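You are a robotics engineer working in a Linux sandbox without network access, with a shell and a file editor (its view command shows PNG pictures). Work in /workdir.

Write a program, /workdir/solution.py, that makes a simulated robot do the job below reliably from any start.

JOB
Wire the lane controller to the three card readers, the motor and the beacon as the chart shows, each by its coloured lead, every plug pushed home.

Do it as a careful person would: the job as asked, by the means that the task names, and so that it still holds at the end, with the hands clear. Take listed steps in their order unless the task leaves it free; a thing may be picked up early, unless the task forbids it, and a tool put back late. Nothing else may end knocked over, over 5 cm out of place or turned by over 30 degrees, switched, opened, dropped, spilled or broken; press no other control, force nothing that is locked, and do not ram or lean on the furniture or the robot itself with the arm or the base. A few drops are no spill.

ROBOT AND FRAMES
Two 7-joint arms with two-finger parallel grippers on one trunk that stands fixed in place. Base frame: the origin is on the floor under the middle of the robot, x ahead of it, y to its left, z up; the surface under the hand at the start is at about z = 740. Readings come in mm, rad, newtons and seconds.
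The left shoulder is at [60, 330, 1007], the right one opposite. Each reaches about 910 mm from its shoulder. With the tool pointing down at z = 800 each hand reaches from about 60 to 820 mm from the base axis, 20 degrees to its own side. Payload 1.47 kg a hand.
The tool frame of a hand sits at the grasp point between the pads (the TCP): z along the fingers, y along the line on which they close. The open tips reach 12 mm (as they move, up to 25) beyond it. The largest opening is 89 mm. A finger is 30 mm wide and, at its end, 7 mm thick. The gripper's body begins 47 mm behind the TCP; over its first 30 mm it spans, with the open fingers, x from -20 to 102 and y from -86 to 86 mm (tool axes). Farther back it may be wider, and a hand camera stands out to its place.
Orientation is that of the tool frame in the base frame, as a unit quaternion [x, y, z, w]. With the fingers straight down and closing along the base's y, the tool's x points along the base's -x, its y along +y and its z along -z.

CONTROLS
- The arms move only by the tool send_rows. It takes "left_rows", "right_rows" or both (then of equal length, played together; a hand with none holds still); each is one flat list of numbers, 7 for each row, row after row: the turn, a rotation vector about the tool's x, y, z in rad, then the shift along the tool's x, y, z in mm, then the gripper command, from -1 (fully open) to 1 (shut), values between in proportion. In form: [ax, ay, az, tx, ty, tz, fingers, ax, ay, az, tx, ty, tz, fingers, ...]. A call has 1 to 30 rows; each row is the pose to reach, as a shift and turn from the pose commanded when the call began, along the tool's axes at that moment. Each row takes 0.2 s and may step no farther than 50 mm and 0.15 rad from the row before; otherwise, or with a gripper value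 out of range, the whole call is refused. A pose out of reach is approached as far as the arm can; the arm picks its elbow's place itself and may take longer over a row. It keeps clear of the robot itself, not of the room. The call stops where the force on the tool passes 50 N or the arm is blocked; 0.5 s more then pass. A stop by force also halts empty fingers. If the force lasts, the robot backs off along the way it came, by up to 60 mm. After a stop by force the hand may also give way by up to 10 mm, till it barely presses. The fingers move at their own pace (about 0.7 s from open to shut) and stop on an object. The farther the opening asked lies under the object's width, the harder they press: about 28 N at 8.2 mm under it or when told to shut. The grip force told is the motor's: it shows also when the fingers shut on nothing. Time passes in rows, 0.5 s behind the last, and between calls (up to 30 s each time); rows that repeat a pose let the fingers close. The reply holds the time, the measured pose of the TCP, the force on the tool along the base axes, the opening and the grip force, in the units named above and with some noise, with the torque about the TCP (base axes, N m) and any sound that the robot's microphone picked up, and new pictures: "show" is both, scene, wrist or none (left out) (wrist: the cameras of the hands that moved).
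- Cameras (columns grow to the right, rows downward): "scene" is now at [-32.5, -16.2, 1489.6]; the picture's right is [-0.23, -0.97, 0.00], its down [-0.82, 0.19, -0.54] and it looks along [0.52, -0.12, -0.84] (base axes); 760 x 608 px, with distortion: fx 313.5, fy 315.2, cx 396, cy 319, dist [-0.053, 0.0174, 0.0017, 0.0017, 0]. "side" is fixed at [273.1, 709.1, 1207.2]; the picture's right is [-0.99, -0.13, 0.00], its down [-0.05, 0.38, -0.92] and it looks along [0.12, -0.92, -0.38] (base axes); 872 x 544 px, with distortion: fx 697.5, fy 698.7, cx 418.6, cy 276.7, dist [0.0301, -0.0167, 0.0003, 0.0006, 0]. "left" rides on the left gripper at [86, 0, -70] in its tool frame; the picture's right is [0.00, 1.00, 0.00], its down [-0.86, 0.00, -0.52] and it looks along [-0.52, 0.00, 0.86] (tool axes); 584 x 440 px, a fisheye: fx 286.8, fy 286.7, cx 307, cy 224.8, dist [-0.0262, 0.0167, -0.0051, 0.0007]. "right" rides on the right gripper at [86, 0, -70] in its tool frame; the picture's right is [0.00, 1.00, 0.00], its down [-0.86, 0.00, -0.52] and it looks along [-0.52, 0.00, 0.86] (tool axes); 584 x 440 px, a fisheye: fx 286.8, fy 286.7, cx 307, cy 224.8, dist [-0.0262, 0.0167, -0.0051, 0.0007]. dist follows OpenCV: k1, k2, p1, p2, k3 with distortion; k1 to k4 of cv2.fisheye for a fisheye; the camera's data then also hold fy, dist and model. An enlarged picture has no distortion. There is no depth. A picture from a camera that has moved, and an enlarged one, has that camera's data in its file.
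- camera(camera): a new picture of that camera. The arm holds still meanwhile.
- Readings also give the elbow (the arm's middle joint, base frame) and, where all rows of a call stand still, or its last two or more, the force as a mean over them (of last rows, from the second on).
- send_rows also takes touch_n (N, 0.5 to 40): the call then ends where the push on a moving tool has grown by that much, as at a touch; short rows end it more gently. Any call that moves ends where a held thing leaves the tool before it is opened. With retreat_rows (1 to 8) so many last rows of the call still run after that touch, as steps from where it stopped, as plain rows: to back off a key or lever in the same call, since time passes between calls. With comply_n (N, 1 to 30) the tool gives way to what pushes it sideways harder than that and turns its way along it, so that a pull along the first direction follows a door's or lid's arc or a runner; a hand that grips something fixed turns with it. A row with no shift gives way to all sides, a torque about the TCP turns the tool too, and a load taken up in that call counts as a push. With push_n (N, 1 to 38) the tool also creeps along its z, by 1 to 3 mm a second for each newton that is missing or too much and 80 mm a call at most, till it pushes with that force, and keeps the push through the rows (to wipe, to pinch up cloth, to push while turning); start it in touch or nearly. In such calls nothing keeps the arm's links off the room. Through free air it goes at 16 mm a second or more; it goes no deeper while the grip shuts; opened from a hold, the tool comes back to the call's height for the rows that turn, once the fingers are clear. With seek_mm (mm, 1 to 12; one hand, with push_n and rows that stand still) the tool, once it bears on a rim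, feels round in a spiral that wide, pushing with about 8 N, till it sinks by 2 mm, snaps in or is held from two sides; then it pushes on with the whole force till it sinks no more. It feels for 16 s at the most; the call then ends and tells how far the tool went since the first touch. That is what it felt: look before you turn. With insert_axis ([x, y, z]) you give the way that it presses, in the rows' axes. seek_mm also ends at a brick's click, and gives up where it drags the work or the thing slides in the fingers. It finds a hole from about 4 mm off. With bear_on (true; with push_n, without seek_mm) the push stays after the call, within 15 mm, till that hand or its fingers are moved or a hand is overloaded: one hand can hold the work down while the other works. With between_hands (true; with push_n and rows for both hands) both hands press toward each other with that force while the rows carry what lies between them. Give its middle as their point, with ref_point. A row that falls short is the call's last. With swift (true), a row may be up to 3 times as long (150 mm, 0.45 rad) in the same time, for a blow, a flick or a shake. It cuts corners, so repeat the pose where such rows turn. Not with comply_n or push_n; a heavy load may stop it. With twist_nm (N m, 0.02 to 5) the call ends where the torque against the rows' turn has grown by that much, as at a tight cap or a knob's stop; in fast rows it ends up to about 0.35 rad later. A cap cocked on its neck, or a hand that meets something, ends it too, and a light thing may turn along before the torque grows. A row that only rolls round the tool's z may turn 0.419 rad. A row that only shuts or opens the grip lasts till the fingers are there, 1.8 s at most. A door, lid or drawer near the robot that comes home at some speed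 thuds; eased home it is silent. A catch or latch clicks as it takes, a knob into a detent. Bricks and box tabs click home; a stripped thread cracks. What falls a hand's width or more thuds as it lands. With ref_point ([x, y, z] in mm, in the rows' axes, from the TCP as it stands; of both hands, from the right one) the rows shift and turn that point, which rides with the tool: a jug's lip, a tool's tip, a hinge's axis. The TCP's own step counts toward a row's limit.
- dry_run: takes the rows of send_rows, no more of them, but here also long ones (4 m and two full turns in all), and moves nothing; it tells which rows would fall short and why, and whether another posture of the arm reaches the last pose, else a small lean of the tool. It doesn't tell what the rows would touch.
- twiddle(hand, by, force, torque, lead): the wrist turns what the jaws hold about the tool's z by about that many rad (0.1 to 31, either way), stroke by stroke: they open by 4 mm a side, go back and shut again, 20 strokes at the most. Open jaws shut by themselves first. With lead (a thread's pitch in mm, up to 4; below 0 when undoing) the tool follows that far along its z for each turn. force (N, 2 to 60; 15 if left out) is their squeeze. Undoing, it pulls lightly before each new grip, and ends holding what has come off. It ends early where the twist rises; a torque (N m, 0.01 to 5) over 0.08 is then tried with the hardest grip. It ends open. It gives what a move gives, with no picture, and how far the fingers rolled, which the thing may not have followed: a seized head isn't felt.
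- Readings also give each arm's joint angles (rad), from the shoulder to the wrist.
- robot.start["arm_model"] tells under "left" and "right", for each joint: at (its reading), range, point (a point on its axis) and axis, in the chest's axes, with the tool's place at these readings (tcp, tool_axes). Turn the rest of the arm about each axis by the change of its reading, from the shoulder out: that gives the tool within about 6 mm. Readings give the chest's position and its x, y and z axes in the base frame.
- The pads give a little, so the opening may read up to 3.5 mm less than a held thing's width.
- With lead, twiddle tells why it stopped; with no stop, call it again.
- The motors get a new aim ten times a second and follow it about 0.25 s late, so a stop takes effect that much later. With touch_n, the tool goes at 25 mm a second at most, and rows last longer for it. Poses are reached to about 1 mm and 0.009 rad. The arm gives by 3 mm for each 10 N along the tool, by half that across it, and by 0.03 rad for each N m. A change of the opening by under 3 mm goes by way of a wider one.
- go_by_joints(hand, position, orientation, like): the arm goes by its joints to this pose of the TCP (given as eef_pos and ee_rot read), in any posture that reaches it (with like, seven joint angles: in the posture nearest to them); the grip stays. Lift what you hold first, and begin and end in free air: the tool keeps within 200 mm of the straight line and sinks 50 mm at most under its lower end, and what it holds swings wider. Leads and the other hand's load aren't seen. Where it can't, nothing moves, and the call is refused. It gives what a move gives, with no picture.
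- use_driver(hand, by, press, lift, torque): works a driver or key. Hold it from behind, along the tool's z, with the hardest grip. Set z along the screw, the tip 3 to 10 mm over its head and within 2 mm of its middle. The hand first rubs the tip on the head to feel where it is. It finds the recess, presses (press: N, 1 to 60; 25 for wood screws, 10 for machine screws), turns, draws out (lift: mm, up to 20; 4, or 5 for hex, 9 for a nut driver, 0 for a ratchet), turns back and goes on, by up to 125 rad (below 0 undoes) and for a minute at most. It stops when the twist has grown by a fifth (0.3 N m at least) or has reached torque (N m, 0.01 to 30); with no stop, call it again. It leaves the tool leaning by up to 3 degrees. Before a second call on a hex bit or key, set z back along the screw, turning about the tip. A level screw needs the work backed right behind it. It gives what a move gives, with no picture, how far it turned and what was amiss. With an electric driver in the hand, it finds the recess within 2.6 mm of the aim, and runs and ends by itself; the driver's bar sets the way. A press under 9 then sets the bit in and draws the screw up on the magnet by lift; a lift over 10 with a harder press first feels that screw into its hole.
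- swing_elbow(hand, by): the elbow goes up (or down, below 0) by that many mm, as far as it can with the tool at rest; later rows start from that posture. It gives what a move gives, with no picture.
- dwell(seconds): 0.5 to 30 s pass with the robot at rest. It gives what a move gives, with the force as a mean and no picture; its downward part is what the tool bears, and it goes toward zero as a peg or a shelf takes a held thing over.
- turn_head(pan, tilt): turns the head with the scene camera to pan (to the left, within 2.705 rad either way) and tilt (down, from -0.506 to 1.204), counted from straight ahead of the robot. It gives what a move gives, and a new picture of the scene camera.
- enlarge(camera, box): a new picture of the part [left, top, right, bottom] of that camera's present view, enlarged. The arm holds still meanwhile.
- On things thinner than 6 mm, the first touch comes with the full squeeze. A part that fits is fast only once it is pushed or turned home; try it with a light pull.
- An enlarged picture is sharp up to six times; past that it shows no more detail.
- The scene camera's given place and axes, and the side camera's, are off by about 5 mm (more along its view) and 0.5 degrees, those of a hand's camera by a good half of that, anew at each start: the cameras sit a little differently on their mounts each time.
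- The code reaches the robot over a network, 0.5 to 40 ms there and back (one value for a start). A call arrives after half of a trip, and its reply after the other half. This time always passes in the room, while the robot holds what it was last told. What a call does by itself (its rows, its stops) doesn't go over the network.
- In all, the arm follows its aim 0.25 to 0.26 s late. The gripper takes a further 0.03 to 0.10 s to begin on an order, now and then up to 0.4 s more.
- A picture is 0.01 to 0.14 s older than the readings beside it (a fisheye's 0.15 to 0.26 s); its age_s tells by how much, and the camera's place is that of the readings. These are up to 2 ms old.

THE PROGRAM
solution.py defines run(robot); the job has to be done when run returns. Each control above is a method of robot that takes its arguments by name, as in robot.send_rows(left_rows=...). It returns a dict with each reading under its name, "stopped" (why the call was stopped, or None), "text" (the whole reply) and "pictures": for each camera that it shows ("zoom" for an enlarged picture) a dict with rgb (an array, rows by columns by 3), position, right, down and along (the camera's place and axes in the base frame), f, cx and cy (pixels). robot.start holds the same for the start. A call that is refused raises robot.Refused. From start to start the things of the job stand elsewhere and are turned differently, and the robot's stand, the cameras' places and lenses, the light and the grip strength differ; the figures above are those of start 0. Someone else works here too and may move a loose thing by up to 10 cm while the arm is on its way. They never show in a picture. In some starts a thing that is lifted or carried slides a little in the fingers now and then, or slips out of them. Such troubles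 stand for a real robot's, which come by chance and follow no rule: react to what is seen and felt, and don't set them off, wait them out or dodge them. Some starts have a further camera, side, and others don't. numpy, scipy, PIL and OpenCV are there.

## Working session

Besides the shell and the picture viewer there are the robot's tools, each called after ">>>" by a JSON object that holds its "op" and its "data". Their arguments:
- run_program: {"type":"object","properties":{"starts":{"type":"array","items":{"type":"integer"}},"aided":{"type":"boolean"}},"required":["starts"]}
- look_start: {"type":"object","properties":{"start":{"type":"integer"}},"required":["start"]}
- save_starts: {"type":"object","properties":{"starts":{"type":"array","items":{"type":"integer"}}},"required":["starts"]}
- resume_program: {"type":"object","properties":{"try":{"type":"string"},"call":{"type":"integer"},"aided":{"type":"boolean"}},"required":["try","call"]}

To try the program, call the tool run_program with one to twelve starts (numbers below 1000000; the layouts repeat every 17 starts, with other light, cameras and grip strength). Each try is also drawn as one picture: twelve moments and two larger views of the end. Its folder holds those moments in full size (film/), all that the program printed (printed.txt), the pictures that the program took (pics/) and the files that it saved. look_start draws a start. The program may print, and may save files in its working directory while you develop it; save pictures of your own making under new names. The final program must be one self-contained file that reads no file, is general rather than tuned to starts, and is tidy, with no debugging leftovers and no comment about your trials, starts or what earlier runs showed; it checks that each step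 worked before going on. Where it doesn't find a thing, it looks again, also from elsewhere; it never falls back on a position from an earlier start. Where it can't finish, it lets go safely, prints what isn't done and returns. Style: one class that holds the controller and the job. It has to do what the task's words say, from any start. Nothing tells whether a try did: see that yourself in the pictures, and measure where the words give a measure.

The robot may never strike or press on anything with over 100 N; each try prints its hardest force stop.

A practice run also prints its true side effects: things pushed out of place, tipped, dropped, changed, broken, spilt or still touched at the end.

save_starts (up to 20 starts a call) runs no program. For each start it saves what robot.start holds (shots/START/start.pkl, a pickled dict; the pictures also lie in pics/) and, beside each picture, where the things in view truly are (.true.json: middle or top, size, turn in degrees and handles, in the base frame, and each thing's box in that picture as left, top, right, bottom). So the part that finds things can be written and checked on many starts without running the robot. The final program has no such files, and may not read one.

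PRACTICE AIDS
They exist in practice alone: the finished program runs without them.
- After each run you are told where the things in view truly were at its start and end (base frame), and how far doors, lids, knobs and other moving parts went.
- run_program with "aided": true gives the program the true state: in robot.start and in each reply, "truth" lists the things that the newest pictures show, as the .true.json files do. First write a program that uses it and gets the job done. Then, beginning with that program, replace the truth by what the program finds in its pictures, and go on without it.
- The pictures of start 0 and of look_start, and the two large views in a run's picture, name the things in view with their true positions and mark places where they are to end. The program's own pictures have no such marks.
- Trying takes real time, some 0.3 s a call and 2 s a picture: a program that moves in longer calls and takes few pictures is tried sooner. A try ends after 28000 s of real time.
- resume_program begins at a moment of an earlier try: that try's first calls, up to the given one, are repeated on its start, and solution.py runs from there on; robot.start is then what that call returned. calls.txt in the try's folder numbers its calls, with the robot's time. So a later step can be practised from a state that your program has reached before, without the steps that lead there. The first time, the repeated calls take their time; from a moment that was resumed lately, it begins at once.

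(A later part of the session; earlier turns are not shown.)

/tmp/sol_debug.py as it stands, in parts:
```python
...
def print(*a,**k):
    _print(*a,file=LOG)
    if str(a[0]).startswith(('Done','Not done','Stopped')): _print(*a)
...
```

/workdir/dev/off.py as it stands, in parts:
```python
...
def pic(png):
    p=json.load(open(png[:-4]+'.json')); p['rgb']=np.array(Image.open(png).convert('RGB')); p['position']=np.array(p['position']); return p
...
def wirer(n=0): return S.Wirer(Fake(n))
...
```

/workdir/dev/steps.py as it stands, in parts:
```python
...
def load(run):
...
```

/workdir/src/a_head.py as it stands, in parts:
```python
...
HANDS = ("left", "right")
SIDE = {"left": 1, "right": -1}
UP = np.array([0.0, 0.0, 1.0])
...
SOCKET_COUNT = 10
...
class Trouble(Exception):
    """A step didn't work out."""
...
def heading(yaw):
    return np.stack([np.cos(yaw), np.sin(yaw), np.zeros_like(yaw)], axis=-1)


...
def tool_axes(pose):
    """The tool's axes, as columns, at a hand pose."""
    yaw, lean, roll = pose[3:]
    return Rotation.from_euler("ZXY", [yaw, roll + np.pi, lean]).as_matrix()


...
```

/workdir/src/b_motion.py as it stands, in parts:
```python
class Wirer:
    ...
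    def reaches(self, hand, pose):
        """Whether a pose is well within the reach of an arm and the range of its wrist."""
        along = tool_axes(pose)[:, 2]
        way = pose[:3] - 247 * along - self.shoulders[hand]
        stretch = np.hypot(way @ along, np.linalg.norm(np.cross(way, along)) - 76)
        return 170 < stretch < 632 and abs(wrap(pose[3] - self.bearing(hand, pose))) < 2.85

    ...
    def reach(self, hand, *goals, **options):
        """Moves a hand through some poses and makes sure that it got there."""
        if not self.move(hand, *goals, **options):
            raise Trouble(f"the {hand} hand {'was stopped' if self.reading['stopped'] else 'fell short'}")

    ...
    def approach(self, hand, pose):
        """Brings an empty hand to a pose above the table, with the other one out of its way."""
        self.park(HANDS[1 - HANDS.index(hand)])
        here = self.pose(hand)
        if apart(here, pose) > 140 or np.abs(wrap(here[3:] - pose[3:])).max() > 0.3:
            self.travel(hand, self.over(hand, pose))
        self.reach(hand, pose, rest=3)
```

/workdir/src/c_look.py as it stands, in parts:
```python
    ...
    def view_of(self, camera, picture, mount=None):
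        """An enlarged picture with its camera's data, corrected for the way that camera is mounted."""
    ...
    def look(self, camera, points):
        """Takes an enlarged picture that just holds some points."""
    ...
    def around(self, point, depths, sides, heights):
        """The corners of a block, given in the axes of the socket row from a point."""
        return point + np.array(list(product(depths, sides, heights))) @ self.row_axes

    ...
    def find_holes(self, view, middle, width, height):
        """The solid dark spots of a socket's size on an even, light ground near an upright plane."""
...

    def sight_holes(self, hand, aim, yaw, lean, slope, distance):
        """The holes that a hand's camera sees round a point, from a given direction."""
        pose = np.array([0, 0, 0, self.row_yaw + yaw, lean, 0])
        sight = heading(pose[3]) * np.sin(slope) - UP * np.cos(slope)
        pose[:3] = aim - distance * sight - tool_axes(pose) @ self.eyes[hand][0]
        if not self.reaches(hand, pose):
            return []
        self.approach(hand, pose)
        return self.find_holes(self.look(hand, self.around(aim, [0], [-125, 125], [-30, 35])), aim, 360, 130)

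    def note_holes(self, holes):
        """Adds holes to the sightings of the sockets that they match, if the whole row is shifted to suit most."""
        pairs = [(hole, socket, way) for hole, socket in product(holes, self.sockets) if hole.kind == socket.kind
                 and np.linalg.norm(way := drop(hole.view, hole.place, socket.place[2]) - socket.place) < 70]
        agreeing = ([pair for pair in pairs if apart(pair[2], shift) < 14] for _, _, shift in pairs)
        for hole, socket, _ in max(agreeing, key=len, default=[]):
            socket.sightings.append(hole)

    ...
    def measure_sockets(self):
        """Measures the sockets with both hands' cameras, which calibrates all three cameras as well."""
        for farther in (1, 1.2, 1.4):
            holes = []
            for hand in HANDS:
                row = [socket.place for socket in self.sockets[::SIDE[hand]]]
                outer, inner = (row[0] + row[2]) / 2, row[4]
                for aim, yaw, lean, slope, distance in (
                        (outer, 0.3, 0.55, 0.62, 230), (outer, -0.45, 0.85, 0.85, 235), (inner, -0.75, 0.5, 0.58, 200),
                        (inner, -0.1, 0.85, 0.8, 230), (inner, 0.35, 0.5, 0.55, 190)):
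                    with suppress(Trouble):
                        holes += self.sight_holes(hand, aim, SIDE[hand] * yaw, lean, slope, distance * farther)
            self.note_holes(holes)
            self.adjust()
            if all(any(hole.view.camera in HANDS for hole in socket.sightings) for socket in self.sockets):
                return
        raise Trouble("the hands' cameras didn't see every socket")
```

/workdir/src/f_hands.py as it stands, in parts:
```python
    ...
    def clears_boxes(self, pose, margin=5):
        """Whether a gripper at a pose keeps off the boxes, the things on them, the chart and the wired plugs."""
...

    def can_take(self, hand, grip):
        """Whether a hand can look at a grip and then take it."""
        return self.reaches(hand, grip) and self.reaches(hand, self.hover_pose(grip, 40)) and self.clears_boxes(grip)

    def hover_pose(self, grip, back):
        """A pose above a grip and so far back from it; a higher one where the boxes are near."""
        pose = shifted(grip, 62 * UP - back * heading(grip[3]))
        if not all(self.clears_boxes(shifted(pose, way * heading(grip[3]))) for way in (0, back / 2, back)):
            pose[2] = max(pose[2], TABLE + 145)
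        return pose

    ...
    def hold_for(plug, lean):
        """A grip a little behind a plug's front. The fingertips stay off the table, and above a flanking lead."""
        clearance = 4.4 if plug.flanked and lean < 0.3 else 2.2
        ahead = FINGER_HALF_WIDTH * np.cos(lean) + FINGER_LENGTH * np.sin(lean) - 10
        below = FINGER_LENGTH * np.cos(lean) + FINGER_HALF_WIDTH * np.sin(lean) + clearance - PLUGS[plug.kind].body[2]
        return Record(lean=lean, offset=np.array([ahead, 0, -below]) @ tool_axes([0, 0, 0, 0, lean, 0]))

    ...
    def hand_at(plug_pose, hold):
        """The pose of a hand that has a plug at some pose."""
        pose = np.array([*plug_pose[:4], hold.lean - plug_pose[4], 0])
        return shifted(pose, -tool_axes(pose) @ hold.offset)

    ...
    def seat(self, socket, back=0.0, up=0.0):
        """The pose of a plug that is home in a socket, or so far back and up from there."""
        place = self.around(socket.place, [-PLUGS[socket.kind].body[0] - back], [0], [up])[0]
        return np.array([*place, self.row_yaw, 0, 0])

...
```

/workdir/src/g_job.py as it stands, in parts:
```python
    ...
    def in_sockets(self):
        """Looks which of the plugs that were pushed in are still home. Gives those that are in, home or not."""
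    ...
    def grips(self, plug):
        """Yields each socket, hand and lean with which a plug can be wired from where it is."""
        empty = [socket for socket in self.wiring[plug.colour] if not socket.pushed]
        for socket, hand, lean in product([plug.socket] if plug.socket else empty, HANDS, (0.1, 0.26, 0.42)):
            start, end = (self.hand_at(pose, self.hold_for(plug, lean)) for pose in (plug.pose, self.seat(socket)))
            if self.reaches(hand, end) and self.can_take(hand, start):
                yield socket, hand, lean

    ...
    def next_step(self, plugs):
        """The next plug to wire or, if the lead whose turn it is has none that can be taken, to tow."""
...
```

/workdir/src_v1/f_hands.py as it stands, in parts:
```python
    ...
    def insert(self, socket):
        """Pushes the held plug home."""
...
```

```bash
cd /workdir && cat build.sh dev/off.py dev/t_plan.py dev/lg.sh; ls dev; tail -30 runs/022_start1004/log.txt
```

```text
#!/bin/bash
cd /workdir; cat src/[a-g]_*.py src/${1:-z_debug}.py > solution.py; python3 -c "import solution"
import sys,json,pickle,glob,numpy as np,cv2
sys.path.insert(0,'/workdir')
from PIL import Image
import solution as S
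np.set_printoptions(precision=2,suppress=True,linewidth=200)
def pic(png):
    p=json.load(open(png[:-4]+'.json')); p['rgb']=np.array(Image.open(png).convert('RGB')); p['position']=np.array(p['position']); return p
class Fake:
    def __init__(s,n): s.start=pickle.load(open(f'/workdir/shots/{n if n<37 else n%17}/start.pkl','rb'))
def wirer(n=0): return S.Wirer(Fake(n))
def state(run):
    w=S.Wirer.__new__(S.Wirer); w.__dict__=pickle.load(open(run+'/state.pkl','rb')); return w
def truth(n):
    T=json.load(open(f'/workdir/shots/{n%17}/pics/000_scene.true.json'))['things']
    o=[]
    for t in T:
        if 'plug' in t['name']:
            y=np.radians(t['yaw']+90); o.append((t['name'].split()[0],np.array(t['centre'])-1.5*S.heading(y),y))
    return o
def st(run,k=None):
    f=sorted(glob.glob(f'/workdir/runs/{run}/state_*.pkl'))[0] if k is None else f'/workdir/runs/{run}/state_{k:03d}.pkl'
    w=S.Wirer.__new__(S.Wirer); w.__dict__=pickle.load(open(f,'rb')); w.parts={k:S.plug_parts(k) for k in S.PLUGS}; w.run_=run; return w
def vw(w,cam,k): return w.view_of(cam,pic(f'/workdir/runs/{w.run_}/pics/{k:03d}_zoom.png'))
def overlay(w,v,kind,pose,size=420,span=34,mask=None):
    c=S.project(v,pose[:3]); r=span*v.f/((pose[:3]-v.place)@v.axes[:,2]); s=size/2/r
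    M=np.array([[s,0,size/2-s*c[0]],[0,s,size/2-s*c[1]]])
    src=v.rgb if mask is None else np.dstack([(S.colours(v.rgb)[mask]*200).astype(np.uint8)]*3)
    im=cv2.warpAffine(src,M,(size,size),flags=cv2.INTER_CUBIC)
    for part in w.parts[kind]:
        P=S.project(v,pose[:3]+part@S.plug_axes(pose).T)@M[:,:2].T+M[:,2]
        cv2.polylines(im,[cv2.convexHull((P*16).astype(np.int32))],True,(255,0,255),1,cv2.LINE_AA,4)
    return im
def save(rows): 
    W=max(sum(i.shape[1] for i in r) for r in rows)
    Image.fromarray(np.vstack([np.pad(np.hstack(r),((0,0),(0,W-sum(i.shape[1] for i in r)),(0,0))) for r in rows])).save('/workdir/v/t.png')
import sys; sys.path.insert(0,'dev')
from steps import *
import time
def draw(w,views,plugs,step,label=''):
    im,px=top(w,views); I=lambda p:tuple(np.round(px(p)).astype(int))
    for p in plugs:
        if not p.socket: cv2.line(im,I(p.pose),I(p.pose[:3]+30*S.heading(p.pose[3])),(255,0,0) if p.covered else (0,0,255) if p.flanked else (0,0,0),1+int(p.covered),cv2.LINE_AA)
    if step is not None:
        cv2.circle(im,I(step.plug.pose),13,(255,0,255),1,cv2.LINE_AA)
        if step.socket is None:
            fingers(im,px,step.grip,(255,0,255)); fingers(im,px,step.landing,(0,255,255))
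            cv2.arrowedLine(im,I(step.grip),I(step.landing),(0,255,255),1,cv2.LINE_AA)
            q=step.laid.pose; cv2.arrowedLine(im,I(q[:3]-14*S.heading(q[3])),I(q[:3]+27*S.heading(q[3])),(255,0,255),2,cv2.LINE_AA)
        else: cv2.line(im,I(step.plug.pose),I(step.socket.place),(255,0,255),1,cv2.LINE_AA)
    cv2.putText(im,label,(5,240),0,0.6,(255,0,255),1)
    return im
if __name__=='__main__':
  ims=[]
  for a in sys.argv[1:]:
    run,idx=a.split(':'); all_=load(run)
    for i in idx.split(','):
        force=i[-1]=='t'; k,w,pp=all_[int(i.rstrip('t'))]
        w.overview=views=[w.view_of('scene',pic(p)) for p in pp]; w.setbacks=[]
        for s in w.sockets: s.home=None
        t=time.time(); plugs=w.in_sockets(); w.add_loose(plugs,views,(230,-230)); t1=time.time()
        step=w.next_step(plugs)
        while force and step and step.socket and len(w.setbacks)<6: w.setbacks.append(step); step=w.next_step(plugs)
        print(run,i,k,len(plugs),'%.1f %.1f'%(t1-t,time.time()-t1),step and (step.plug.colour,step.hand,getattr(step,'lean','tow'),int(step.cost)))
        ims.append(draw(w,views,plugs,step,f'{run} {i}'))
  save([ims[i:i+3] for i in range(0,len(ims),3)])
#!/bin/bash
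# compact log
grep -v '^      \. \|propped fit\|^   held \|TRUE carried\|^   snap\| pushed \| survey ' runs/$1/log.txt | sed -E 's/ +/ /g; s/\[ /[/g; s/([0-9]{2})\.[0-9]*/\1/g; s/ 0\. 0\. \]/]/; s/: the force on the tool changed by as much as was asked.*as th/ touch/; s/t[0-9]+ //' | cut -c1-170
base.py
cam.py
ends.py
k1.py
k2.py
kin.py
lg.sh
lib0.py
links.py
log.sh
off.py
outs.py
s1.py
sheet.py
steps.py
t_match.py
t_plan.py
t_plugs.py
t_sock.py
t_top.py
t_trace.py
t_views.py
t_wired.py
   #247 t478 took 15.8 asked 0 27.8
   held [-0.5 -0.2 -0.   0.   2.   0. ] fit 0.90
   snap stopped in row 18  [': [6.6, -0.1, 1.3]']
   #253 t497 pushed [ 0.2 -0.4  1.   0.2  2.5  0. ]
#259 t504 survey wired 1101011101
      . orange [ 700.5 -279.7  779.5    0.1    0.     0. ] fit 0.81 IN
      . green [ 490.  -115.4  747.   237.5    0.     0. ] fit 0.92
      . green [456.5 -93.8 747.  237.6   0.    0. ] fit 0.92
#259 t504 WIRE green [ 490.  -115.4  747.   237.5    0.     0. ] fit 0.92 -> 2 left 0.26
   propped fit green [ 489.9 -114.9  748.1  237.3   -0.5    0. ] fit 0.91
   #264 t512 inspected green [ 489.9 -114.9  747.   237.3    0.     0. ] fit 0.91
   #267 t518 lowered miss [-0.3 -0.5  1.4 -0.3 -0.2  0.1] [-0.1, 0.1, 0.1]
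   #268 t519 took 16.1 asked 0 27.3
   held [ 0.5 -0.1 -0.   0.  -5.1  0. ] fit 0.66
   snap stopped in row 19  [': [7.0, -0.2, 1.1]']
   #275 t545 pushed [ 0.4 -0.2  0.9  0.1  2.1  0. ]
#281 t551 survey wired 1111011101
      . orange [ 700.5 -279.7  779.5    0.1    0.     0. ] fit 0.81 IN
      . green [456.1 -89.2 747.  250.1   0.    0. ] fit 0.92
#281 t551 WIRE green [456.1 -89.2 747.  250.1   0.    0. ] fit 0.92 -> 4 right 0.26
   propped fit green [456.7 -88.2 747.2 250.    1.5   0. ] fit 0.91
   #286 t560 inspected green [456.7 -88.2 747.  250.    0.    0. ] fit 0.91
   #289 t565 lowered miss [ 0.  -0.1  0.1  0.1 -0.2  0.1] [-0.2, -0.9, -0.1]
   #290 t567 took 15.8 asked 0 27.1
   held [ 0.6  0.1 -0.  -0.4 -2.8  0. ] fit 0.77
   snap stopped in row 30  ['h: [6.3, 0.0, 0.7]']
   #297 t592 pushed [0.1 0.2 0.8 0.1 1.8 0. ]
#303 t598 survey wired 1111111101
      . orange [ 700.3 -279.7  779.5    0.1    0.     0. ] fit 0.80 IN
Not done: these leads aren't wired: orange.
```

```bash
cd /workdir && cat dev/steps.py | head -40; cat > dev/t_repush.py <<'EOF'
import sys; sys.path.insert(0,'dev')
from steps import *
k,w,pp=load('022_start1004')[-1]
w.overview=views=[w.view_of('scene',pic(p)) for p in pp]
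plugs=w.in_sockets()
for p in plugs:
    if not p.socket.wired:
        print(p.colour,p.pose,p.socket.place,p.socket.home)
        for hand in S.HANDS:
            for lean in (0.1,0.26,0.42):
                h=w.hold_for(p,lean); a,b=(w.hand_at(q,h) for q in (p.pose,w.seat(p.socket)))
                print(hand,lean,a,w.reaches(hand,b),w.reaches(hand,a),w.reaches(hand,w.hover_pose(a,40)),w.hover_pose(a,40),[w.clears_boxes(a,m) for m in (5,4,3,2)])
EOF
python3 dev/t_repush.py
```

```text
"""python3 dev/steps.py RUN [first last] : top views of each survey with the step taken"""
import sys; sys.path.insert(0,'dev')
from off import *
import re
def load(run):
    calls=[l.split() for l in open(f'runs/{run}/calls.txt') if l[0].isdigit()]
    pics=sorted(glob.glob(f'runs/{run}/pics/*_zoom.png'))
    out=[]
    for f in sorted(glob.glob(f'runs/{run}/state_*.pkl')):
        k=int(f[-7:-4]); w=st(run,k)
        sc=[i for i,(n,c) in enumerate(w.zooms) if c=='scene'][-2:]
        out.append((k,w,[pics[i] for i in sc]))
    return out
def zoom(run,n):
    w=st(run,int(sorted(glob.glob(f'runs/{run}/state_*.pkl'))[-1][-7:-4]))
    pics=sorted(glob.glob(f'runs/{run}/pics/*_zoom.png'))
    return [(c,pics[i]) for i,(m,c) in enumerate(w.zooms) if m==n][0]
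def top(w,views,g=1.6,W=1000,H=400):
    mid=np.array([*w.row_middle[:2],743.])-160*w.row_axes[0]
    grid=S.sheet(mid,-w.row_axes[1],-w.row_axes[0],W,H,g)
    a,b=[S.flatten(v,v.rgb,grid) for v in views]
    im=np.where(cv2.erode(a.any(2).astype(np.uint8),np.ones((3,3)))[...,None]>0,a,b)
    inv=np.linalg.pinv(grid.frame[:,:2])
    return np.ascontiguousarray(im),lambda p:((np.array(p)[...,:3]-grid.frame[:,2])@inv.T)
def vec(s): return np.array([float(x) for x in s.split()])*[1,1,1,1/57.3,1/57.3,1/57.3][:len(s.split())]
def fingers(im,px,g,c):
    for sg in (1,-1):
        P=g[:3]+np.array([[x,sg*y,24.5] for x,y in ((-15,12),(15,12),(15,19),(-15,19))])@S.tool_axes(g).T
        cv2.polylines(im,[np.round(px(P)).astype(np.int32)],True,c,1,cv2.LINE_AA)
if __name__=='__main__':
    run=sys.argv[1]; L=open(f'runs/{run}/log.txt').read().split('\n'); ims=[]
    all_=load(run)
    idx=[int(x) for x in sys.argv[2].split(',')] if len(sys.argv)>2 and ',' in sys.argv[2] else range(int(sys.argv[2]),int(sys.argv[3])) if len(sys.argv)>3 else range(len(all_))
    for i in idx:
        if i>=len(all_): break
        k,w,pp=all_[i]; views=[w.view_of('scene',pic(p)) for p in pp]
        im,px=top(w,views); I=lambda p:tuple(np.round(px(p)).astype(int))
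        for p in w.plugs:
            if not p.socket: cv2.line(im,I(p.pose),I(p.pose[:3]+30*S.heading(p.pose[3])),(0,0,0),1,cv2.LINE_AA)
        for l in L:
orange [ 700.34 -279.69  779.5     0.      0.      0.  ] [ 715.14 -279.65  779.5 ] -0.5072953779794265
left 0.1 [ 692.97 -279.71  800.58    0.      0.1     0.  ] False False False [ 652.97 -279.81  862.58    0.      0.1     0.  ] [False, True, True, True]
left 0.26 [ 689.54 -279.72  802.23    0.      0.26    0.  ] False False False [ 649.54 -279.82  864.23    0.      0.26    0.  ] [False, True, True, True]
left 0.42 [ 686.65 -279.72  803.19    0.      0.42    0.  ] False False False [ 646.65 -279.83  865.19    0.      0.42    0.  ] [False, True, True, True]
right 0.1 [ 692.97 -279.71  800.58    0.      0.1     0.  ] True True True [ 652.97 -279.81  862.58    0.      0.1     0.  ] [False, True, True, True]
right 0.26 [ 689.54 -279.72  802.23    0.      0.26    0.  ] True True True [ 649.54 -279.82  864.23    0.      0.26    0.  ] [False, True, True, True]
right 0.42 [ 686.65 -279.72  803.19    0.      0.42    0.  ] True True True [ 646.65 -279.83  865.19    0.      0.42    0.  ] [False, True, True, True]
```

```bash
cd /workdir && cat > dev/t_sight.py <<'EOF'
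import sys; sys.path.insert(0,'dev')
from off import *
w=wirer(0)
Y=np.array([280,200,120,22,-24,-70,-116,-162,-280,-400.])
def pose_for(hand,aim,yaw,lean,slope,distance):
    pose=np.array([0,0,0,yaw,lean,0.])
    sight=S.heading(pose[3])*np.sin(slope)-S.UP*np.cos(slope)
    pose[:3]=aim-distance*sight-S.tool_axes(pose)@w.eyes[hand][0]
    return pose
def stretch(hand,pose):
    along=S.tool_axes(pose)[:,2]; way=pose[:3]-247*along-w.shoulders[hand]
    return np.hypot(way@along,np.linalg.norm(np.cross(way,along))-76)
if __name__=='__main__':
  print(w.shoulders)
  for n in range(17):
    T=json.load(open(f'shots/{n}/pics/000_scene.true.json'))['things']
    print(n,[(t['name'],t.get('centre'),t.get('yaw')) for t in T if 'controller' in t['name']][:1])
  for face in (515,550,565,615,715,765):
    for off in (-100,-50,0,50,100):
        P=np.array([[face,y+off,780] for y in Y]); out=[]
        for hand in S.HANDS:
            row=P[::S.SIDE[hand]]; outer,inner=(row[0]+row[2])/2,row[4]
            for aim,yaw,lean,slope,distance in ((outer, 0.3, 0.55, 0.62, 230), (outer, -0.45, 0.85, 0.85, 235), (inner, -0.75, 0.5, 0.58, 200),(inner, -0.1, 0.85, 0.8, 230), (inner, 0.35, 0.5, 0.55, 190)):
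                out.append(int(stretch(hand,pose_for(hand,aim,S.SIDE[hand]*yaw,lean,slope,distance))))
        print(face,off,out)
EOF
python3 dev/t_sight.py
```

```text
{'left': array([  59.9,  330.3, 1007.1]), 'right': array([  59.9, -329.7, 1007.1])}
0 []
1 []
2 []
3 []
4 []
5 []
6 []
7 []
8 []
9 []
10 []
11 []
12 []
13 []
14 []
15 []
16 []
515 -100 [291, 120, 307, 359, 509, 109, 170, 189, 109, 253]
515 -50 [248, 104, 272, 311, 463, 125, 131, 190, 140, 292]
515 0 [208, 90, 242, 264, 418, 151, 101, 200, 180, 334]
515 50 [172, 90, 217, 219, 373, 184, 87, 219, 223, 377]
515 100 [141, 110, 199, 176, 330, 222, 94, 245, 269, 422]
550 -100 [308, 146, 332, 370, 523, 143, 191, 223, 136, 277]
550 -50 [268, 130, 300, 324, 477, 156, 156, 224, 164, 314]
550 0 [230, 119, 272, 279, 433, 178, 131, 234, 199, 353]
550 50 [197, 121, 249, 236, 391, 208, 119, 251, 240, 394]
550 100 [170, 139, 233, 196, 349, 243, 122, 274, 283, 438]
565 -100 [316, 158, 343, 375, 529, 157, 201, 238, 149, 288]
565 -50 [277, 142, 312, 330, 484, 169, 168, 239, 175, 323]
565 0 [241, 133, 285, 286, 441, 191, 144, 248, 209, 362]
565 50 [209, 135, 263, 244, 399, 219, 133, 264, 248, 402]
565 100 [183, 151, 247, 206, 358, 253, 135, 287, 290, 445]
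615 -100 [347, 200, 381, 397, 552, 206, 237, 288, 191, 325]
615 -50 [310, 186, 353, 354, 509, 216, 209, 288, 214, 358]
615 0 [278, 179, 329, 313, 468, 234, 190, 296, 244, 393]
615 50 [250, 182, 309, 275, 428, 258, 180, 311, 278, 432]
615 100 [227, 196, 296, 241, 390, 288, 180, 331, 317, 472]
715 -100 [417, 290, 464, 453, 607, 305, 320, 387, 281, 408]
715 -50 [387, 280, 440, 415, 568, 312, 299, 388, 299, 435]
715 0 [360, 276, 420, 381, 531, 326, 284, 394, 323, 466]
715 50 [338, 279, 404, 349, 496, 345, 277, 405, 351, 499]
715 100 [321, 289, 393, 321, 463, 369, 276, 422, 383, 534]
765 -100 [456, 337, 508, 486, 639, 354, 364, 437, 328, 452]
765 -50 [428, 328, 485, 451, 602, 361, 345, 438, 344, 477]
765 0 [404, 325, 467, 418, 566, 373, 332, 443, 366, 505]
765 50 [384, 328, 453, 389, 533, 390, 326, 454, 391, 536]
765 100 [369, 337, 443, 364, 503, 412, 325, 468, 421, 569]
```

```bash
cd /workdir && cat > dev/t_sight2.py <<'EOF'
import sys; sys.path.insert(0,'dev')
from t_sight import *
from itertools import product
seen={}
for f in sorted(glob.glob('runs/01[789]_start*')+glob.glob('runs/022_start*')):
    fs=sorted(glob.glob(f+'/state_*.pkl'))
    if not fs: continue
    n=int(f.split('start')[1]); d=pickle.load(open(fs[0],'rb'))
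    seen[n%17]=(d['row_middle'].round(),d['sockets'][0].place[1].round()-280,round(np.degrees(d['row_yaw']),1))
for k in sorted(seen): print(k,seen[k])
for face in (500,550,565,615,715,765):
    for off in (-150,-100,-50,0,50,100,150):
        P=np.array([[face,y+off,780] for y in Y]); out=[]
        for hand in S.HANDS:
            row=P[::S.SIDE[hand]]; outer,inner=(row[0]+row[2])/2,row[4]
            for aim,yaw,lean,slope,distance in ((outer, 0.3, 0.55, 0.62, 230), (outer, -0.45, 0.85, 0.85, 235), (inner, -0.75, 0.5, 0.58, 200),(inner, -0.1, 0.85, 0.8, 230), (inner, 0.35, 0.5, 0.55, 190)):
                r='--'
                for i,(steep,turn) in enumerate(product((1,0.8,0.65),(0,0.35,-0.35))):
                    p=pose_for(hand,aim,S.SIDE[hand]*(yaw+turn),lean*steep,slope*steep,distance)
                    if w.reaches(hand,p): r=f'{i//3}{"0+-"[i%3]}'; break
                out.append(r)
        print(face,off,*out)
EOF
python3 dev/t_sight2.py
```

```text
0 (array([566., -92., 780.]), np.float64(-48.0), np.float64(-0.3))
1 (array([714., -43., 780.]), np.float64(1.0), np.float64(0.1))
2 (array([615., 107., 780.]), np.float64(149.0), np.float64(0.0))
3 (array([715., -42., 780.]), np.float64(1.0), np.float64(0.1))
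4 (array([614.,   7., 780.]), np.float64(50.0), np.float64(-0.0))
5 (array([615., -42., 780.]), np.float64(1.0), np.float64(0.1))
6 (array([715.,  57., 780.]), np.float64(100.0), np.float64(-0.1))
7 (array([615.,  57., 780.]), np.float64(99.0), np.float64(-0.1))
8 (array([564.,   7., 780.]), np.float64(50.0), np.float64(0.0))
9 (array([614., -43., 779.]), np.float64(-1.0), np.float64(0.0))
10 (array([715., 107., 779.]), np.float64(150.0), np.float64(0.0))
11 (array([615.,   7., 780.]), np.float64(50.0), np.float64(-0.0))
12 (array([714.,  57., 779.]), np.float64(100.0), np.float64(0.0))
13 (array([615., -93., 780.]), np.float64(-50.0), np.float64(-0.1))
14 (array([715., -93., 780.]), np.float64(-50.0), np.float64(0.0))
15 (array([664., -43., 780.]), np.float64(0.0), np.float64(0.2))
16 (array([715.,   7., 780.]), np.float64(51.0), np.float64(-0.0))
500 -150 00 0+ 00 00 00 1+ 00 00 2+ 00
500 -100 00 2+ 00 00 00 0+ 0- 00 0+ 00
500 -50 00 2- 00 00 00 0+ 0- 00 0+ 00
500 0 00 2- 00 00 00 0+ 0- 00 00 00
500 50 0+ 0- 00 00 00 00 0- 00 00 00
500 100 0+ 0- 00 0+ 00 00 2- 00 00 00
500 150 0+ 0- 00 0+ 00 00 2- 00 00 00
550 -150 00 0+ 00 00 00 0+ 00 00 0+ 00
550 -100 00 0+ 00 00 00 0+ 00 00 0+ 00
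550 -50 00 0- 00 00 00 0+ 0- 00 0+ 00
550 0 00 0- 00 00 00 00 0- 00 00 00
550 50 00 0- 00 00 00 00 0- 00 00 00
550 100 00 0- 00 00 00 00 0- 00 00 00
550 150 0+ 0- 00 0+ 00 00 0- 00 00 00
565 -150 00 00 00 00 00 0+ 00 00 0+ 00
565 -100 00 0+ 00 00 00 0+ 00 00 0+ 00
565 -50 00 0- 00 00 00 0+ 0- 00 00 00
565 0 00 0- 00 00 00 00 0- 00 00 00
565 50 00 0- 00 00 00 00 0- 00 00 00
565 100 00 0- 00 00 00 00 0- 00 00 00
565 150 0+ 00 00 00 00 00 0- 00 00 00
615 -150 00 00 00 00 00 00 00 00 00 00
615 -100 00 00 00 00 00 00 00 00 00 00
615 -50 00 00 00 00 00 00 00 00 00 00
615 0 00 00 00 00 00 00 00 00 00 00
615 50 00 00 00 00 00 00 00 00 00 00
615 100 00 00 00 00 00 00 00 00 00 00
615 150 00 00 00 00 00 00 00 00 00 00
715 -150 00 00 00 00 0- 00 00 00 00 00
715 -100 00 00 00 00 00 00 00 00 00 00
715 -50 00 00 00 00 00 00 00 00 00 00
715 0 00 00 00 00 00 00 00 00 00 00
715 50 00 00 00 00 00 00 00 00 00 00
715 100 00 00 00 00 00 00 00 00 00 00
715 150 00 00 00 00 00 00 00 00 00 00
765 -150 00 00 00 00 0- 00 00 00 00 00
765 -100 00 00 00 00 0- 00 00 00 00 00
765 -50 00 00 00 00 00 00 00 00 00 00
765 0 00 00 00 00 00 00 00 00 00 00
765 50 00 00 00 00 00 00 00 00 00 00
765 100 00 00 00 00 00 00 00 00 00 00
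765 150 00 00 00 00 00 00 00 00 00 00
```

```bash
cd /workdir && python3 - <<'EOF'
import re
p='src/c_look.py'; s=open(p).read()
old=s[s.index('    def sight_holes'):s.index('    def note_holes')]
new='''    def sight_holes(self, hand, aim, yaw, lean, slope, distance):
        """The holes that a hand's camera sees round a point, from a given direction or one near it that is in reach."""
        for share, turn in product((1, 0.8, 0.65), SIDE[hand] * np.array([0, 0.35, -0.35])):
            pose = np.array([0, 0, 0, self.row_yaw + yaw + turn, share * lean, 0])
            sight = heading(pose[3]) * np.sin(share * slope) - UP * np.cos(share * slope)
            pose[:3] = aim - distance * sight - tool_axes(pose) @ self.eyes[hand][0]
            if self.reaches(hand, pose):
                self.approach(hand, pose)
                return self.find_holes(self.look(hand, self.around(aim, [0], [-125, 125], [-30, 35])), aim, 360, 130)
        return []

'''
s=s.replace(old,new)
s=s.replace('''            if all(any(hole.view.camera in HANDS for hole in socket.sightings) for socket in self.sockets):
                return
        raise Trouble("the hands' cameras didn't see every socket")
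''','''            seen = sum(any(hole.view.camera in HANDS for hole in socket.sightings) for socket in self.sockets)
            if seen == SOCKET_COUNT:
                break
        if seen < SOCKET_COUNT / 2:
            raise Trouble("the hands' cameras saw too few of the sockets")
''')
open(p,'w').write(s)
p='src/f_hands.py'; s=open(p).read()
s=s.replace('''    def can_take(self, hand, grip):
        """Whether a hand can look at a grip and then take it."""
        return self.reaches(hand, grip) and self.reaches(hand, self.hover_pose(grip, 40)) and self.clears_boxes(grip)
''','''    def can_take(self, hand, grip, margin=5):
        """Whether a hand can look at a grip and then take it, with a margin to the boxes."""
        return (self.reaches(hand, grip) and self.reaches(hand, self.hover_pose(grip, 40))
                and self.clears_boxes(grip, margin))
''')
open(p,'w').write(s)
p='src/g_job.py'; s=open(p).read()
s=s.replace("if self.reaches(hand, end) and self.can_take(hand, start):","if self.reaches(hand, end) and self.can_take(hand, start, 2 if plug.socket else 5):")
open(p,'w').write(s)
EOF
./build.sh z_debug; python3 dev/t_plan.py 022_start1004:-1
```

```text
022_start1004 -1 303 10 0.6 0.0 None
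```

```bash
cd /workdir && cat >> dev/t_repush.py <<'EOF'
s=w.next_step(plugs); print(s and (s.plug.colour,s.hand,s.lean))
EOF
python3 dev/t_repush.py | tail -1
```

```text
('orange', 'right', 0.26)
```

>>> {"op": "run_program", "data": {"starts": [1020,1021,1012,1013,1014,1015,1016,1017,1018,1019]}}

```text
start 1020: the program ran to its end; ended at 765 s after 386 calls; force stops 0; side effects: none; picture: runs/023_start1020/film.png
truly, at the start (base frame, mm): yellow lead middle [485.0, 57.0, 743.0]; yellow plug middle [472.0, -81.0, 747.0], turned -177.0 degrees; yellow plug middle [512.0, -79.0, 747.0], turned -177.0 degrees; green lead middle [318.0, -9.0, 747.0]; green plug middle [281.0, -142.0, 747.0], turned 172.0 degrees; green plug middle [320.0, -147.0, 747.0], turned 172.0 degrees; blue lead middle [317.0, 145.0, 743.0]; blue plug middle [359.0, -6.0, 747.0], turned -157.0 degrees; blue plug middle [396.0, 10.0, 747.0], turned -157.0 degrees; red lead middle [337.0, -366.0, 743.0]; red plug middle [328.0, -229.0, 747.0], turned -4.0 degrees; red plug middle [368.0, -233.0, 747.0], turned -4.0 degrees; orange lead middle [397.0, -296.0, 743.0]; orange plug middle [420.0, -158.0, 747.0], turned -37.0 degrees; orange plug middle [452.0, -182.0, 747.0], turned -37.0 degrees
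truly, at the end (base frame, mm): yellow lead middle [443.0, 75.0, 761.0]; yellow plug middle [552.0, 150.0, 780.0], turned -89.0 degrees; yellow plug middle [552.0, -27.0, 780.0], turned -92.0 degrees; green lead middle [430.0, 40.0, 763.0]; green plug middle [552.0, -73.0, 780.0], turned -92.0 degrees; green plug middle [552.0, 71.0, 780.0], turned -93.0 degrees; blue lead middle [416.0, 278.0, 751.0]; blue plug middle [552.0, 230.0, 780.0], turned -90.0 degrees; blue plug middle [468.0, 186.0, 751.0], turned 87.0 degrees; red lead middle [438.0, -308.0, 763.0]; red plug middle [550.0, -166.0, 781.0], turned -90.0 degrees; red plug middle [550.0, -450.0, 781.0], turned -90.0 degrees; orange lead middle [423.0, -293.0, 757.0]; orange plug middle [550.0, -212.0, 781.0], turned -90.0 degrees; orange plug middle [551.0, -330.0, 780.0], turned -90.0 degrees
Not done: these leads aren't wired: blue.
steps 18 tows 1 setbacks 6 leant 0 refused 0

start 1021: the program ran to its end; ended at 623 s after 318 calls; force stops 0; side effects: none; picture: runs/023_start1021/film.png
truly, at the start (base frame, mm): yellow lead middle [666.0, 214.0, 743.0]; yellow plug middle [644.0, 76.0, 747.0], turned 176.0 degrees; yellow plug middle [674.0, 79.0, 747.0], turned 180.0 degrees; green lead middle [492.0, 24.0, 743.0]; green plug middle [456.0, -95.0, 747.0], turned 147.0 degrees; green plug middle [490.0, -116.0, 747.0], turned 147.0 degrees; blue lead middle [590.0, 236.0, 743.0]; blue plug middle [520.0, 96.0, 747.0], turned 161.0 degrees; blue plug middle [558.0, 83.0, 747.0], turned 161.0 degrees; red lead middle [583.0, -204.0, 743.0]; red plug middle [594.0, -67.0, 747.0], turned -13.0 degrees; red plug middle [631.0, -77.0, 747.0], turned -15.0 degrees; orange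 lead middle [613.0, -321.0, 743.0]; orange plug middle [651.0, -189.0, 747.0], turned -17.0 degrees; orange plug middle [675.0, -202.0, 747.0], turned -28.0 degrees
truly, at the end (base frame, mm): yellow lead middle [587.0, 116.0, 759.0]; yellow plug middle [702.0, 200.0, 780.0], turned -90.0 degrees; yellow plug middle [702.0, 22.0, 780.0], turned -90.0 degrees; green lead middle [574.0, 27.0, 760.0]; green plug middle [702.0, -23.0, 781.0], turned -91.0 degrees; green plug middle [702.0, 120.0, 780.0], turned -90.0 degrees; blue lead middle [580.0, 107.0, 758.0]; blue plug middle [702.0, -69.0, 780.0], turned -91.0 degrees; blue plug middle [702.0, 280.0, 780.0], turned -90.0 degrees; red lead middle [591.0, -253.0, 760.0]; red plug middle [701.0, -116.0, 781.0], turned -90.0 degrees; red plug middle [701.0, -400.0, 780.0], turned -90.0 degrees; orange lead middle [582.0, -254.0, 757.0]; orange plug middle [701.0, -280.0, 780.0], turned -89.0 degrees; orange plug middle [701.0, -162.0, 780.0], turned -89.0 degrees
Done: every plug is home.
steps 13 tows 2 setbacks 0 leant 0 refused 1

start 1012: the program ran to its end; ended at 667 s after 342 calls; force stops 0; side effects: none; picture: runs/023_start1012/film.png
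truly, at the start (base frame, mm): yellow lead middle [531.0, 165.0, 743.0]; yellow plug middle [523.0, 27.0, 747.0], turned -175.0 degrees; yellow plug middle [563.0, 30.0, 747.0], turned -175.0 degrees; green lead middle [352.0, 216.0, 743.0]; green plug middle [339.0, 77.0, 747.0], turned -177.0 degrees; green plug middle [379.0, 79.0, 747.0], turned -177.0 degrees; blue lead middle [478.0, 58.0, 743.0]; blue plug middle [519.0, -47.0, 747.0], turned 153.0 degrees; blue plug middle [555.0, -65.0, 747.0], turned 153.0 degrees; red lead middle [360.0, -270.0, 743.0]; red plug middle [391.0, -136.0, 747.0], turned -21.0 degrees; red plug middle [428.0, -151.0, 747.0], turned -21.0 degrees; orange lead middle [593.0, -270.0, 743.0]; orange plug middle [551.0, -150.0, 747.0], turned 30.0 degrees; orange plug middle [586.0, -130.0, 747.0], turned 30.0 degrees
truly, at the end (base frame, mm): yellow lead middle [487.0, 111.0, 757.0]; yellow plug middle [602.0, 200.0, 780.0], turned -89.0 degrees; yellow plug middle [602.0, 22.0, 780.0], turned -91.0 degrees; green lead middle [470.0, 50.0, 760.0]; green plug middle [602.0, -24.0, 781.0], turned -90.0 degrees; green plug middle [602.0, 120.0, 780.0], turned -90.0 degrees; blue lead middle [517.0, 93.0, 762.0]; blue plug middle [602.0, 280.0, 780.0], turned -90.0 degrees; blue plug middle [602.0, -70.0, 780.0], turned -91.0 degrees; red lead middle [488.0, -258.0, 763.0]; red plug middle [601.0, -116.0, 781.0], turned -90.0 degrees; red plug middle [601.0, -400.0, 780.0], turned -90.0 degrees; orange lead middle [481.0, -225.0, 760.0]; orange plug middle [601.0, -280.0, 780.0], turned -90.0 degrees; orange plug middle [601.0, -162.0, 781.0], turned -90.0 degrees
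Done: every plug is home.
steps 15 tows 4 setbacks 1 leant 0 refused 0

start 1013: the program ran to its end; ended at 919 s after 515 calls; force stops 0; side effects: none; picture: runs/023_start1013/film.png
truly, at the start (base frame, mm): yellow lead middle [650.0, 191.0, 743.0]; yellow plug middle [632.0, 53.0, 747.0], turned -179.0 degrees; yellow plug middle [672.0, 54.0, 747.0], turned -179.0 degrees; green lead middle [478.0, 383.0, 745.0]; green plug middle [427.0, 254.0, 747.0], turned 171.0 degrees; green plug middle [465.0, 245.0, 747.0], turned 164.0 degrees; blue lead middle [494.0, 339.0, 753.0]; blue plug middle [514.0, 185.0, 748.0], turned -120.0 degrees; blue plug middle [555.0, 198.0, 748.0], turned -114.0 degrees; red lead middle [372.0, -70.0, 736.0]; red plug middle [430.0, 54.0, 747.0], turned -34.0 degrees; red plug middle [463.0, 31.0, 747.0], turned -34.0 degrees; orange lead middle [642.0, -183.0, 743.0]; orange plug middle [577.0, -66.0, 747.0], turned 28.0 degrees; orange plug middle [612.0, -47.0, 747.0], turned 28.0 degrees
truly, at the end (base frame, mm): yellow lead middle [655.0, 304.0, 761.0]; yellow plug middle [702.0, 350.0, 780.0], turned -89.0 degrees; yellow plug middle [702.0, 172.0, 781.0], turned -90.0 degrees; green lead middle [571.0, 206.0, 757.0]; green plug middle [703.0, 126.0, 780.0], turned -90.0 degrees; green plug middle [703.0, 270.0, 780.0], turned -90.0 degrees; blue lead middle [577.0, 263.0, 759.0]; blue plug middle [702.0, 80.0, 780.0], turned -91.0 degrees; blue plug middle [702.0, 430.0, 780.0], turned -90.0 degrees; red lead middle [589.0, -108.0, 762.0]; red plug middle [701.0, 34.0, 780.0], turned -90.0 degrees; red plug middle [701.0, -250.0, 780.0], turned -90.0 degrees; orange lead middle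 [570.0, -64.0, 757.0]; orange plug middle [700.0, -12.0, 781.0], turned -90.0 degrees; orange plug middle [700.0, -130.0, 780.0], turned -90.0 degrees
Done: every plug is home.
steps 25 tows 5 setbacks 10 leant 0 refused 1

start 1014: the program ran to its end; ended at 587 s after 310 calls; force stops 0; side effects: none; picture: runs/023_start1014/film.png
truly, at the start (base frame, mm): yellow lead middle [498.0, 185.0, 743.0]; yellow plug middle [532.0, 47.0, 747.0], turned -160.0 degrees; yellow plug middle [567.0, 67.0, 747.0], turned -155.0 degrees; green lead middle [395.0, 205.0, 744.0]; green plug middle [336.0, 79.0, 747.0], turned 160.0 degrees; green plug middle [371.0, 69.0, 749.0], turned 161.0 degrees; blue lead middle [402.0, 94.0, 743.0]; blue plug middle [476.0, -43.0, 747.0], turned -145.0 degrees; blue plug middle [510.0, -20.0, 747.0], turned -145.0 degrees; red lead middle [413.0, -206.0, 743.0]; red plug middle [354.0, -82.0, 747.0], turned 17.0 degrees; red plug middle [392.0, -71.0, 747.0], turned 17.0 degrees; orange lead middle [514.0, -317.0, 743.0]; orange plug middle [498.0, -180.0, 747.0], turned -2.0 degrees; orange plug middle [538.0, -181.0, 747.0], turned -2.0 degrees
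truly, at the end (base frame, mm): yellow lead middle [487.0, 176.0, 760.0]; yellow plug middle [602.0, 250.0, 780.0], turned -91.0 degrees; yellow plug middle [602.0, 73.0, 780.0], turned -91.0 degrees; green lead middle [478.0, 104.0, 760.0]; green plug middle [602.0, 171.0, 780.0], turned -92.0 degrees; green plug middle [602.0, 26.0, 781.0], turned -90.0 degrees; blue lead middle [483.0, 148.0, 759.0]; blue plug middle [602.0, -20.0, 780.0], turned -90.0 degrees; blue plug middle [602.0, 330.0, 780.0], turned -89.0 degrees; red lead middle [499.0, -212.0, 758.0]; red plug middle [601.0, -66.0, 781.0], turned -90.0 degrees; red plug middle [601.0, -350.0, 780.0], turned -90.0 degrees; orange lead middle [470.0, -183.0, 757.0]; orange plug middle [600.0, -112.0, 780.0], turned -88.0 degrees; orange plug middle [601.0, -230.0, 780.0], turned -90.0 degrees
Done: every plug is home.
steps 13 tows 1 setbacks 1 leant 0 refused 0

start 1015: the program ran to its end; ended at 633 s after 335 calls; force stops 0; side effects: none; picture: runs/023_start1015/film.png
truly, at the start (base frame, mm): yellow lead middle [624.0, 260.0, 743.0]; yellow plug middle [662.0, 126.0, 747.0], turned -156.0 degrees; yellow plug middle [698.0, 142.0, 747.0], turned -156.0 degrees; green lead middle [471.0, 200.0, 744.0]; green plug middle [424.0, 70.0, 747.0], turned 167.0 degrees; green plug middle [462.0, 61.0, 747.0], turned 167.0 degrees; blue lead middle [442.0, 295.0, 744.0]; blue plug middle [503.0, 156.0, 747.0], turned -150.0 degrees; blue plug middle [539.0, 168.0, 747.0], turned -149.0 degrees; red lead middle [511.0, -146.0, 743.0]; red plug middle [435.0, -32.0, 747.0], turned 25.0 degrees; red plug middle [471.0, -15.0, 747.0], turned 25.0 degrees; orange lead middle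 [623.0, -246.0, 743.0]; orange plug middle [581.0, -115.0, 747.0], turned 9.0 degrees; orange plug middle [621.0, -109.0, 747.0], turned 9.0 degrees
truly, at the end (base frame, mm): yellow lead middle [583.0, 228.0, 757.0]; yellow plug middle [702.0, 122.0, 780.0], turned -90.0 degrees; yellow plug middle [702.0, 300.0, 780.0], turned -90.0 degrees; green lead middle [601.0, 175.0, 758.0]; green plug middle [702.0, 76.0, 780.0], turned -90.0 degrees; green plug middle [702.0, 220.0, 780.0], turned -90.0 degrees; blue lead middle [610.0, 206.0, 759.0]; blue plug middle [702.0, 380.0, 780.0], turned -88.0 degrees; blue plug middle [702.0, 31.0, 780.0], turned -91.0 degrees; red lead middle [602.0, -162.0, 759.0]; red plug middle [701.0, -16.0, 781.0], turned -90.0 degrees; red plug middle [701.0, -300.0, 781.0], turned -90.0 degrees; orange lead middle [570.0, -134.0, 757.0]; orange plug middle [701.0, -62.0, 780.0], turned -89.0 degrees; orange plug middle [700.0, -180.0, 780.0], turned -90.0 degrees
Done: every plug is home.
steps 15 tows 2 setbacks 3 leant 0 refused 0

start 1016: the program ran to its end; ended at 605 s after 312 calls; force stops 0; side effects: none; picture: runs/023_start1016/film.png
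truly, at the start (base frame, mm): yellow lead middle [560.0, 117.0, 743.0]; yellow plug middle [560.0, -23.0, 747.0], turned -172.0 degrees; yellow plug middle [599.0, -17.0, 747.0], turned -172.0 degrees; green lead middle [321.0, 36.0, 743.0]; green plug middle [311.0, -103.0, 747.0], turned -176.0 degrees; green plug middle [351.0, -100.0, 747.0], turned -176.0 degrees; blue lead middle [472.0, 138.0, 743.0]; blue plug middle [398.0, 0.0, 747.0], turned 159.0 degrees; blue plug middle [436.0, -14.0, 747.0], turned 159.0 degrees; red lead middle [362.0, -356.0, 743.0]; red plug middle [387.0, -221.0, 747.0], turned -19.0 degrees; red plug middle [425.0, -234.0, 747.0], turned -19.0 degrees; orange lead middle [566.0, -346.0, 743.0]; orange plug middle [541.0, -216.0, 747.0], turned 12.0 degrees; orange plug middle [580.0, -207.0, 747.0], turned 12.0 degrees
truly, at the end (base frame, mm): yellow lead middle [569.0, 159.0, 754.0]; yellow plug middle [602.0, 150.0, 781.0], turned -90.0 degrees; yellow plug middle [599.0, -15.0, 747.0], turned -173.0 degrees; green lead middle [470.0, 0.0, 759.0]; green plug middle [603.0, -74.0, 780.0], turned -90.0 degrees; green plug middle [602.0, 70.0, 780.0], turned -90.0 degrees; blue lead middle [531.0, 86.0, 759.0]; blue plug middle [602.0, -119.0, 780.0], turned -90.0 degrees; blue plug middle [602.0, 230.0, 780.0], turned -90.0 degrees; red lead middle [507.0, -308.0, 765.0]; red plug middle [601.0, -450.0, 780.0], turned -90.0 degrees; red plug middle [601.0, -166.0, 780.0], turned -90.0 degrees; orange lead middle [479.0, -262.0, 757.0]; orange plug middle [601.0, -330.0, 780.0], turned -90.0 degrees; orange plug middle [601.0, -212.0, 780.0], turned -90.0 degrees
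Not done: these leads aren't wired: yellow.
steps 13 tows 3 setbacks 1 leant 0 refused 3

start 1017: the program ran to its end; ended at 618 s after 313 calls; force stops 0; side effects: none; picture: runs/023_start1017/film.png
truly, at the start (base frame, mm): yellow lead middle [625.0, 139.0, 743.0]; yellow plug middle [589.0, 5.0, 747.0], turned 174.0 degrees; yellow plug middle [629.0, 0.0, 747.0], turned 174.0 degrees; green lead middle [448.0, 20.0, 743.0]; green plug middle [411.0, -114.0, 747.0], turned 173.0 degrees; green plug middle [451.0, -119.0, 747.0], turned 173.0 degrees; blue lead middle [525.0, 132.0, 743.0]; blue plug middle [501.0, -23.0, 747.0], turned 179.0 degrees; blue plug middle [541.0, -24.0, 747.0], turned 179.0 degrees; red lead middle [599.0, -244.0, 743.0]; red plug middle [522.0, -131.0, 747.0], turned 26.0 degrees; red plug middle [559.0, -114.0, 747.0], turned 26.0 degrees; orange lead middle [590.0, -449.0, 743.0]; orange plug middle [637.0, -320.0, 747.0], turned -29.0 degrees; orange plug middle [673.0, -340.0, 747.0], turned -29.0 degrees
truly, at the end (base frame, mm): yellow lead middle [575.0, 70.0, 760.0]; yellow plug middle [703.0, -28.0, 780.0], turned -90.0 degrees; yellow plug middle [702.0, 150.0, 780.0], turned -89.0 degrees; green lead middle [570.0, 0.0, 761.0]; green plug middle [702.0, -74.0, 781.0], turned -90.0 degrees; green plug middle [702.0, 70.0, 780.0], turned -90.0 degrees; blue lead middle [580.0, 60.0, 757.0]; blue plug middle [702.0, -119.0, 781.0], turned -90.0 degrees; blue plug middle [702.0, 230.0, 780.0], turned -90.0 degrees; red lead middle [632.0, -311.0, 767.0]; red plug middle [701.0, -166.0, 780.0], turned -90.0 degrees; red plug middle [701.0, -450.0, 780.0], turned -90.0 degrees;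 orange lead middle [610.0, -323.0, 764.0]; orange plug middle [701.0, -330.0, 780.0], turned -90.0 degrees; orange plug middle [701.0, -212.0, 780.0], turned -89.0 degrees
Done: every plug is home.
steps 13 tows 1 setbacks 1 leant 0 refused 0

start 1018: the program ran to its end; ended at 565 s after 289 calls; force stops 0; side effects: none; picture: runs/023_start1018/film.png
truly, at the start (base frame, mm): yellow lead middle [508.0, 173.0, 745.0]; yellow plug middle [584.0, 57.0, 747.0], turned -138.0 degrees; yellow plug middle [615.0, 82.0, 747.0], turned -142.0 degrees; green lead middle [414.0, 50.0, 743.0]; green plug middle [398.0, -81.0, 747.0], turned 168.0 degrees; green plug middle [437.0, -89.0, 747.0], turned 168.0 degrees; blue lead middle [510.0, 142.0, 744.0]; blue plug middle [446.0, -1.0, 747.0], turned 164.0 degrees; blue plug middle [485.0, -13.0, 747.0], turned 164.0 degrees; red lead middle [524.0, -381.0, 743.0]; red plug middle [437.0, -276.0, 747.0], turned 31.0 degrees; red plug middle [471.0, -255.0, 747.0], turned 31.0 degrees; orange lead middle [627.0, -212.0, 743.0]; orange plug middle [581.0, -89.0, 747.0], turned 23.0 degrees; orange plug middle [618.0, -74.0, 747.0], turned 23.0 degrees
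truly, at the end (base frame, mm): yellow lead middle [559.0, 129.0, 764.0]; yellow plug middle [652.0, 23.0, 780.0], turned -92.0 degrees; yellow plug middle [652.0, 200.0, 780.0], turned -90.0 degrees; green lead middle [523.0, 34.0, 761.0]; green plug middle [652.0, -24.0, 780.0], turned -90.0 degrees; green plug middle [652.0, 120.0, 780.0], turned -90.0 degrees; blue lead middle [565.0, 110.0, 766.0]; blue plug middle [652.0, -69.0, 780.0], turned -91.0 degrees; blue plug middle [652.0, 280.0, 781.0], turned -90.0 degrees; red lead middle [539.0, -259.0, 762.0]; red plug middle [651.0, -116.0, 781.0], turned -90.0 degrees; red plug middle [651.0, -400.0, 781.0], turned -90.0 degrees; orange lead middle [548.0, -257.0, 759.0]; orange plug middle [651.0, -280.0, 780.0], turned -90.0 degrees; orange plug middle [651.0, -162.0, 780.0], turned -90.0 degrees
Done: every plug is home.
steps 11 tows 1 setbacks 0 leant 0 refused 1

start 1019: the program ran to its end; ended at 1322 s after 746 calls; force stops 0; side effects: none; picture: runs/023_start1019/film.png
truly, at the start (base frame, mm): yellow lead middle [668.0, 256.0, 743.0]; yellow plug middle [605.0, 137.0, 747.0], turned 150.0 degrees; yellow plug middle [639.0, 117.0, 747.0], turned 150.0 degrees; green lead middle [470.0, 258.0, 743.0]; green plug middle [435.0, 124.0, 747.0], turned 173.0 degrees; green plug middle [474.0, 119.0, 747.0], turned 173.0 degrees; blue lead middle [534.0, 221.0, 743.0]; blue plug middle [510.0, 66.0, 747.0], turned 179.0 degrees; blue plug middle [550.0, 65.0, 747.0], turned 179.0 degrees; red lead middle [572.0, -241.0, 744.0]; red plug middle [476.0, -139.0, 747.0], turned 30.0 degrees; red plug middle [520.0, -115.0, 747.0], turned 34.0 degrees; orange lead middle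 [519.0, -150.0, 743.0]; orange plug middle [508.0, -12.0, 747.0], turned -7.0 degrees; orange plug middle [548.0, -18.0, 747.0], turned -2.0 degrees
truly, at the end (base frame, mm): yellow lead middle [634.0, 231.0, 779.0]; yellow plug middle [702.0, 72.0, 780.0], turned -91.0 degrees; yellow plug middle [702.0, 250.0, 781.0], turned -89.0 degrees; green lead middle [569.0, 101.0, 763.0]; green plug middle [702.0, 26.0, 781.0], turned -90.0 degrees; green plug middle [702.0, 170.0, 780.0], turned -90.0 degrees; blue lead middle [565.0, 238.0, 759.0]; blue plug middle [702.0, 330.0, 780.0], turned 90.0 degrees; blue plug middle [541.0, 57.0, 750.0], turned 126.0 degrees; red lead middle [589.0, -208.0, 761.0]; red plug middle [701.0, -66.0, 781.0], turned -90.0 degrees; red plug middle [700.0, -350.0, 781.0], turned -90.0 degrees; orange lead middle [569.0, -174.0, 760.0]; orange plug middle [700.0, -112.0, 781.0], turned -90.0 degrees; orange plug middle [701.0, -230.0, 780.0], turned -90.0 degrees
Not done: these leads aren't wired: blue.
steps 45 tows 0 setbacks 34 leant 0 refused 0
```

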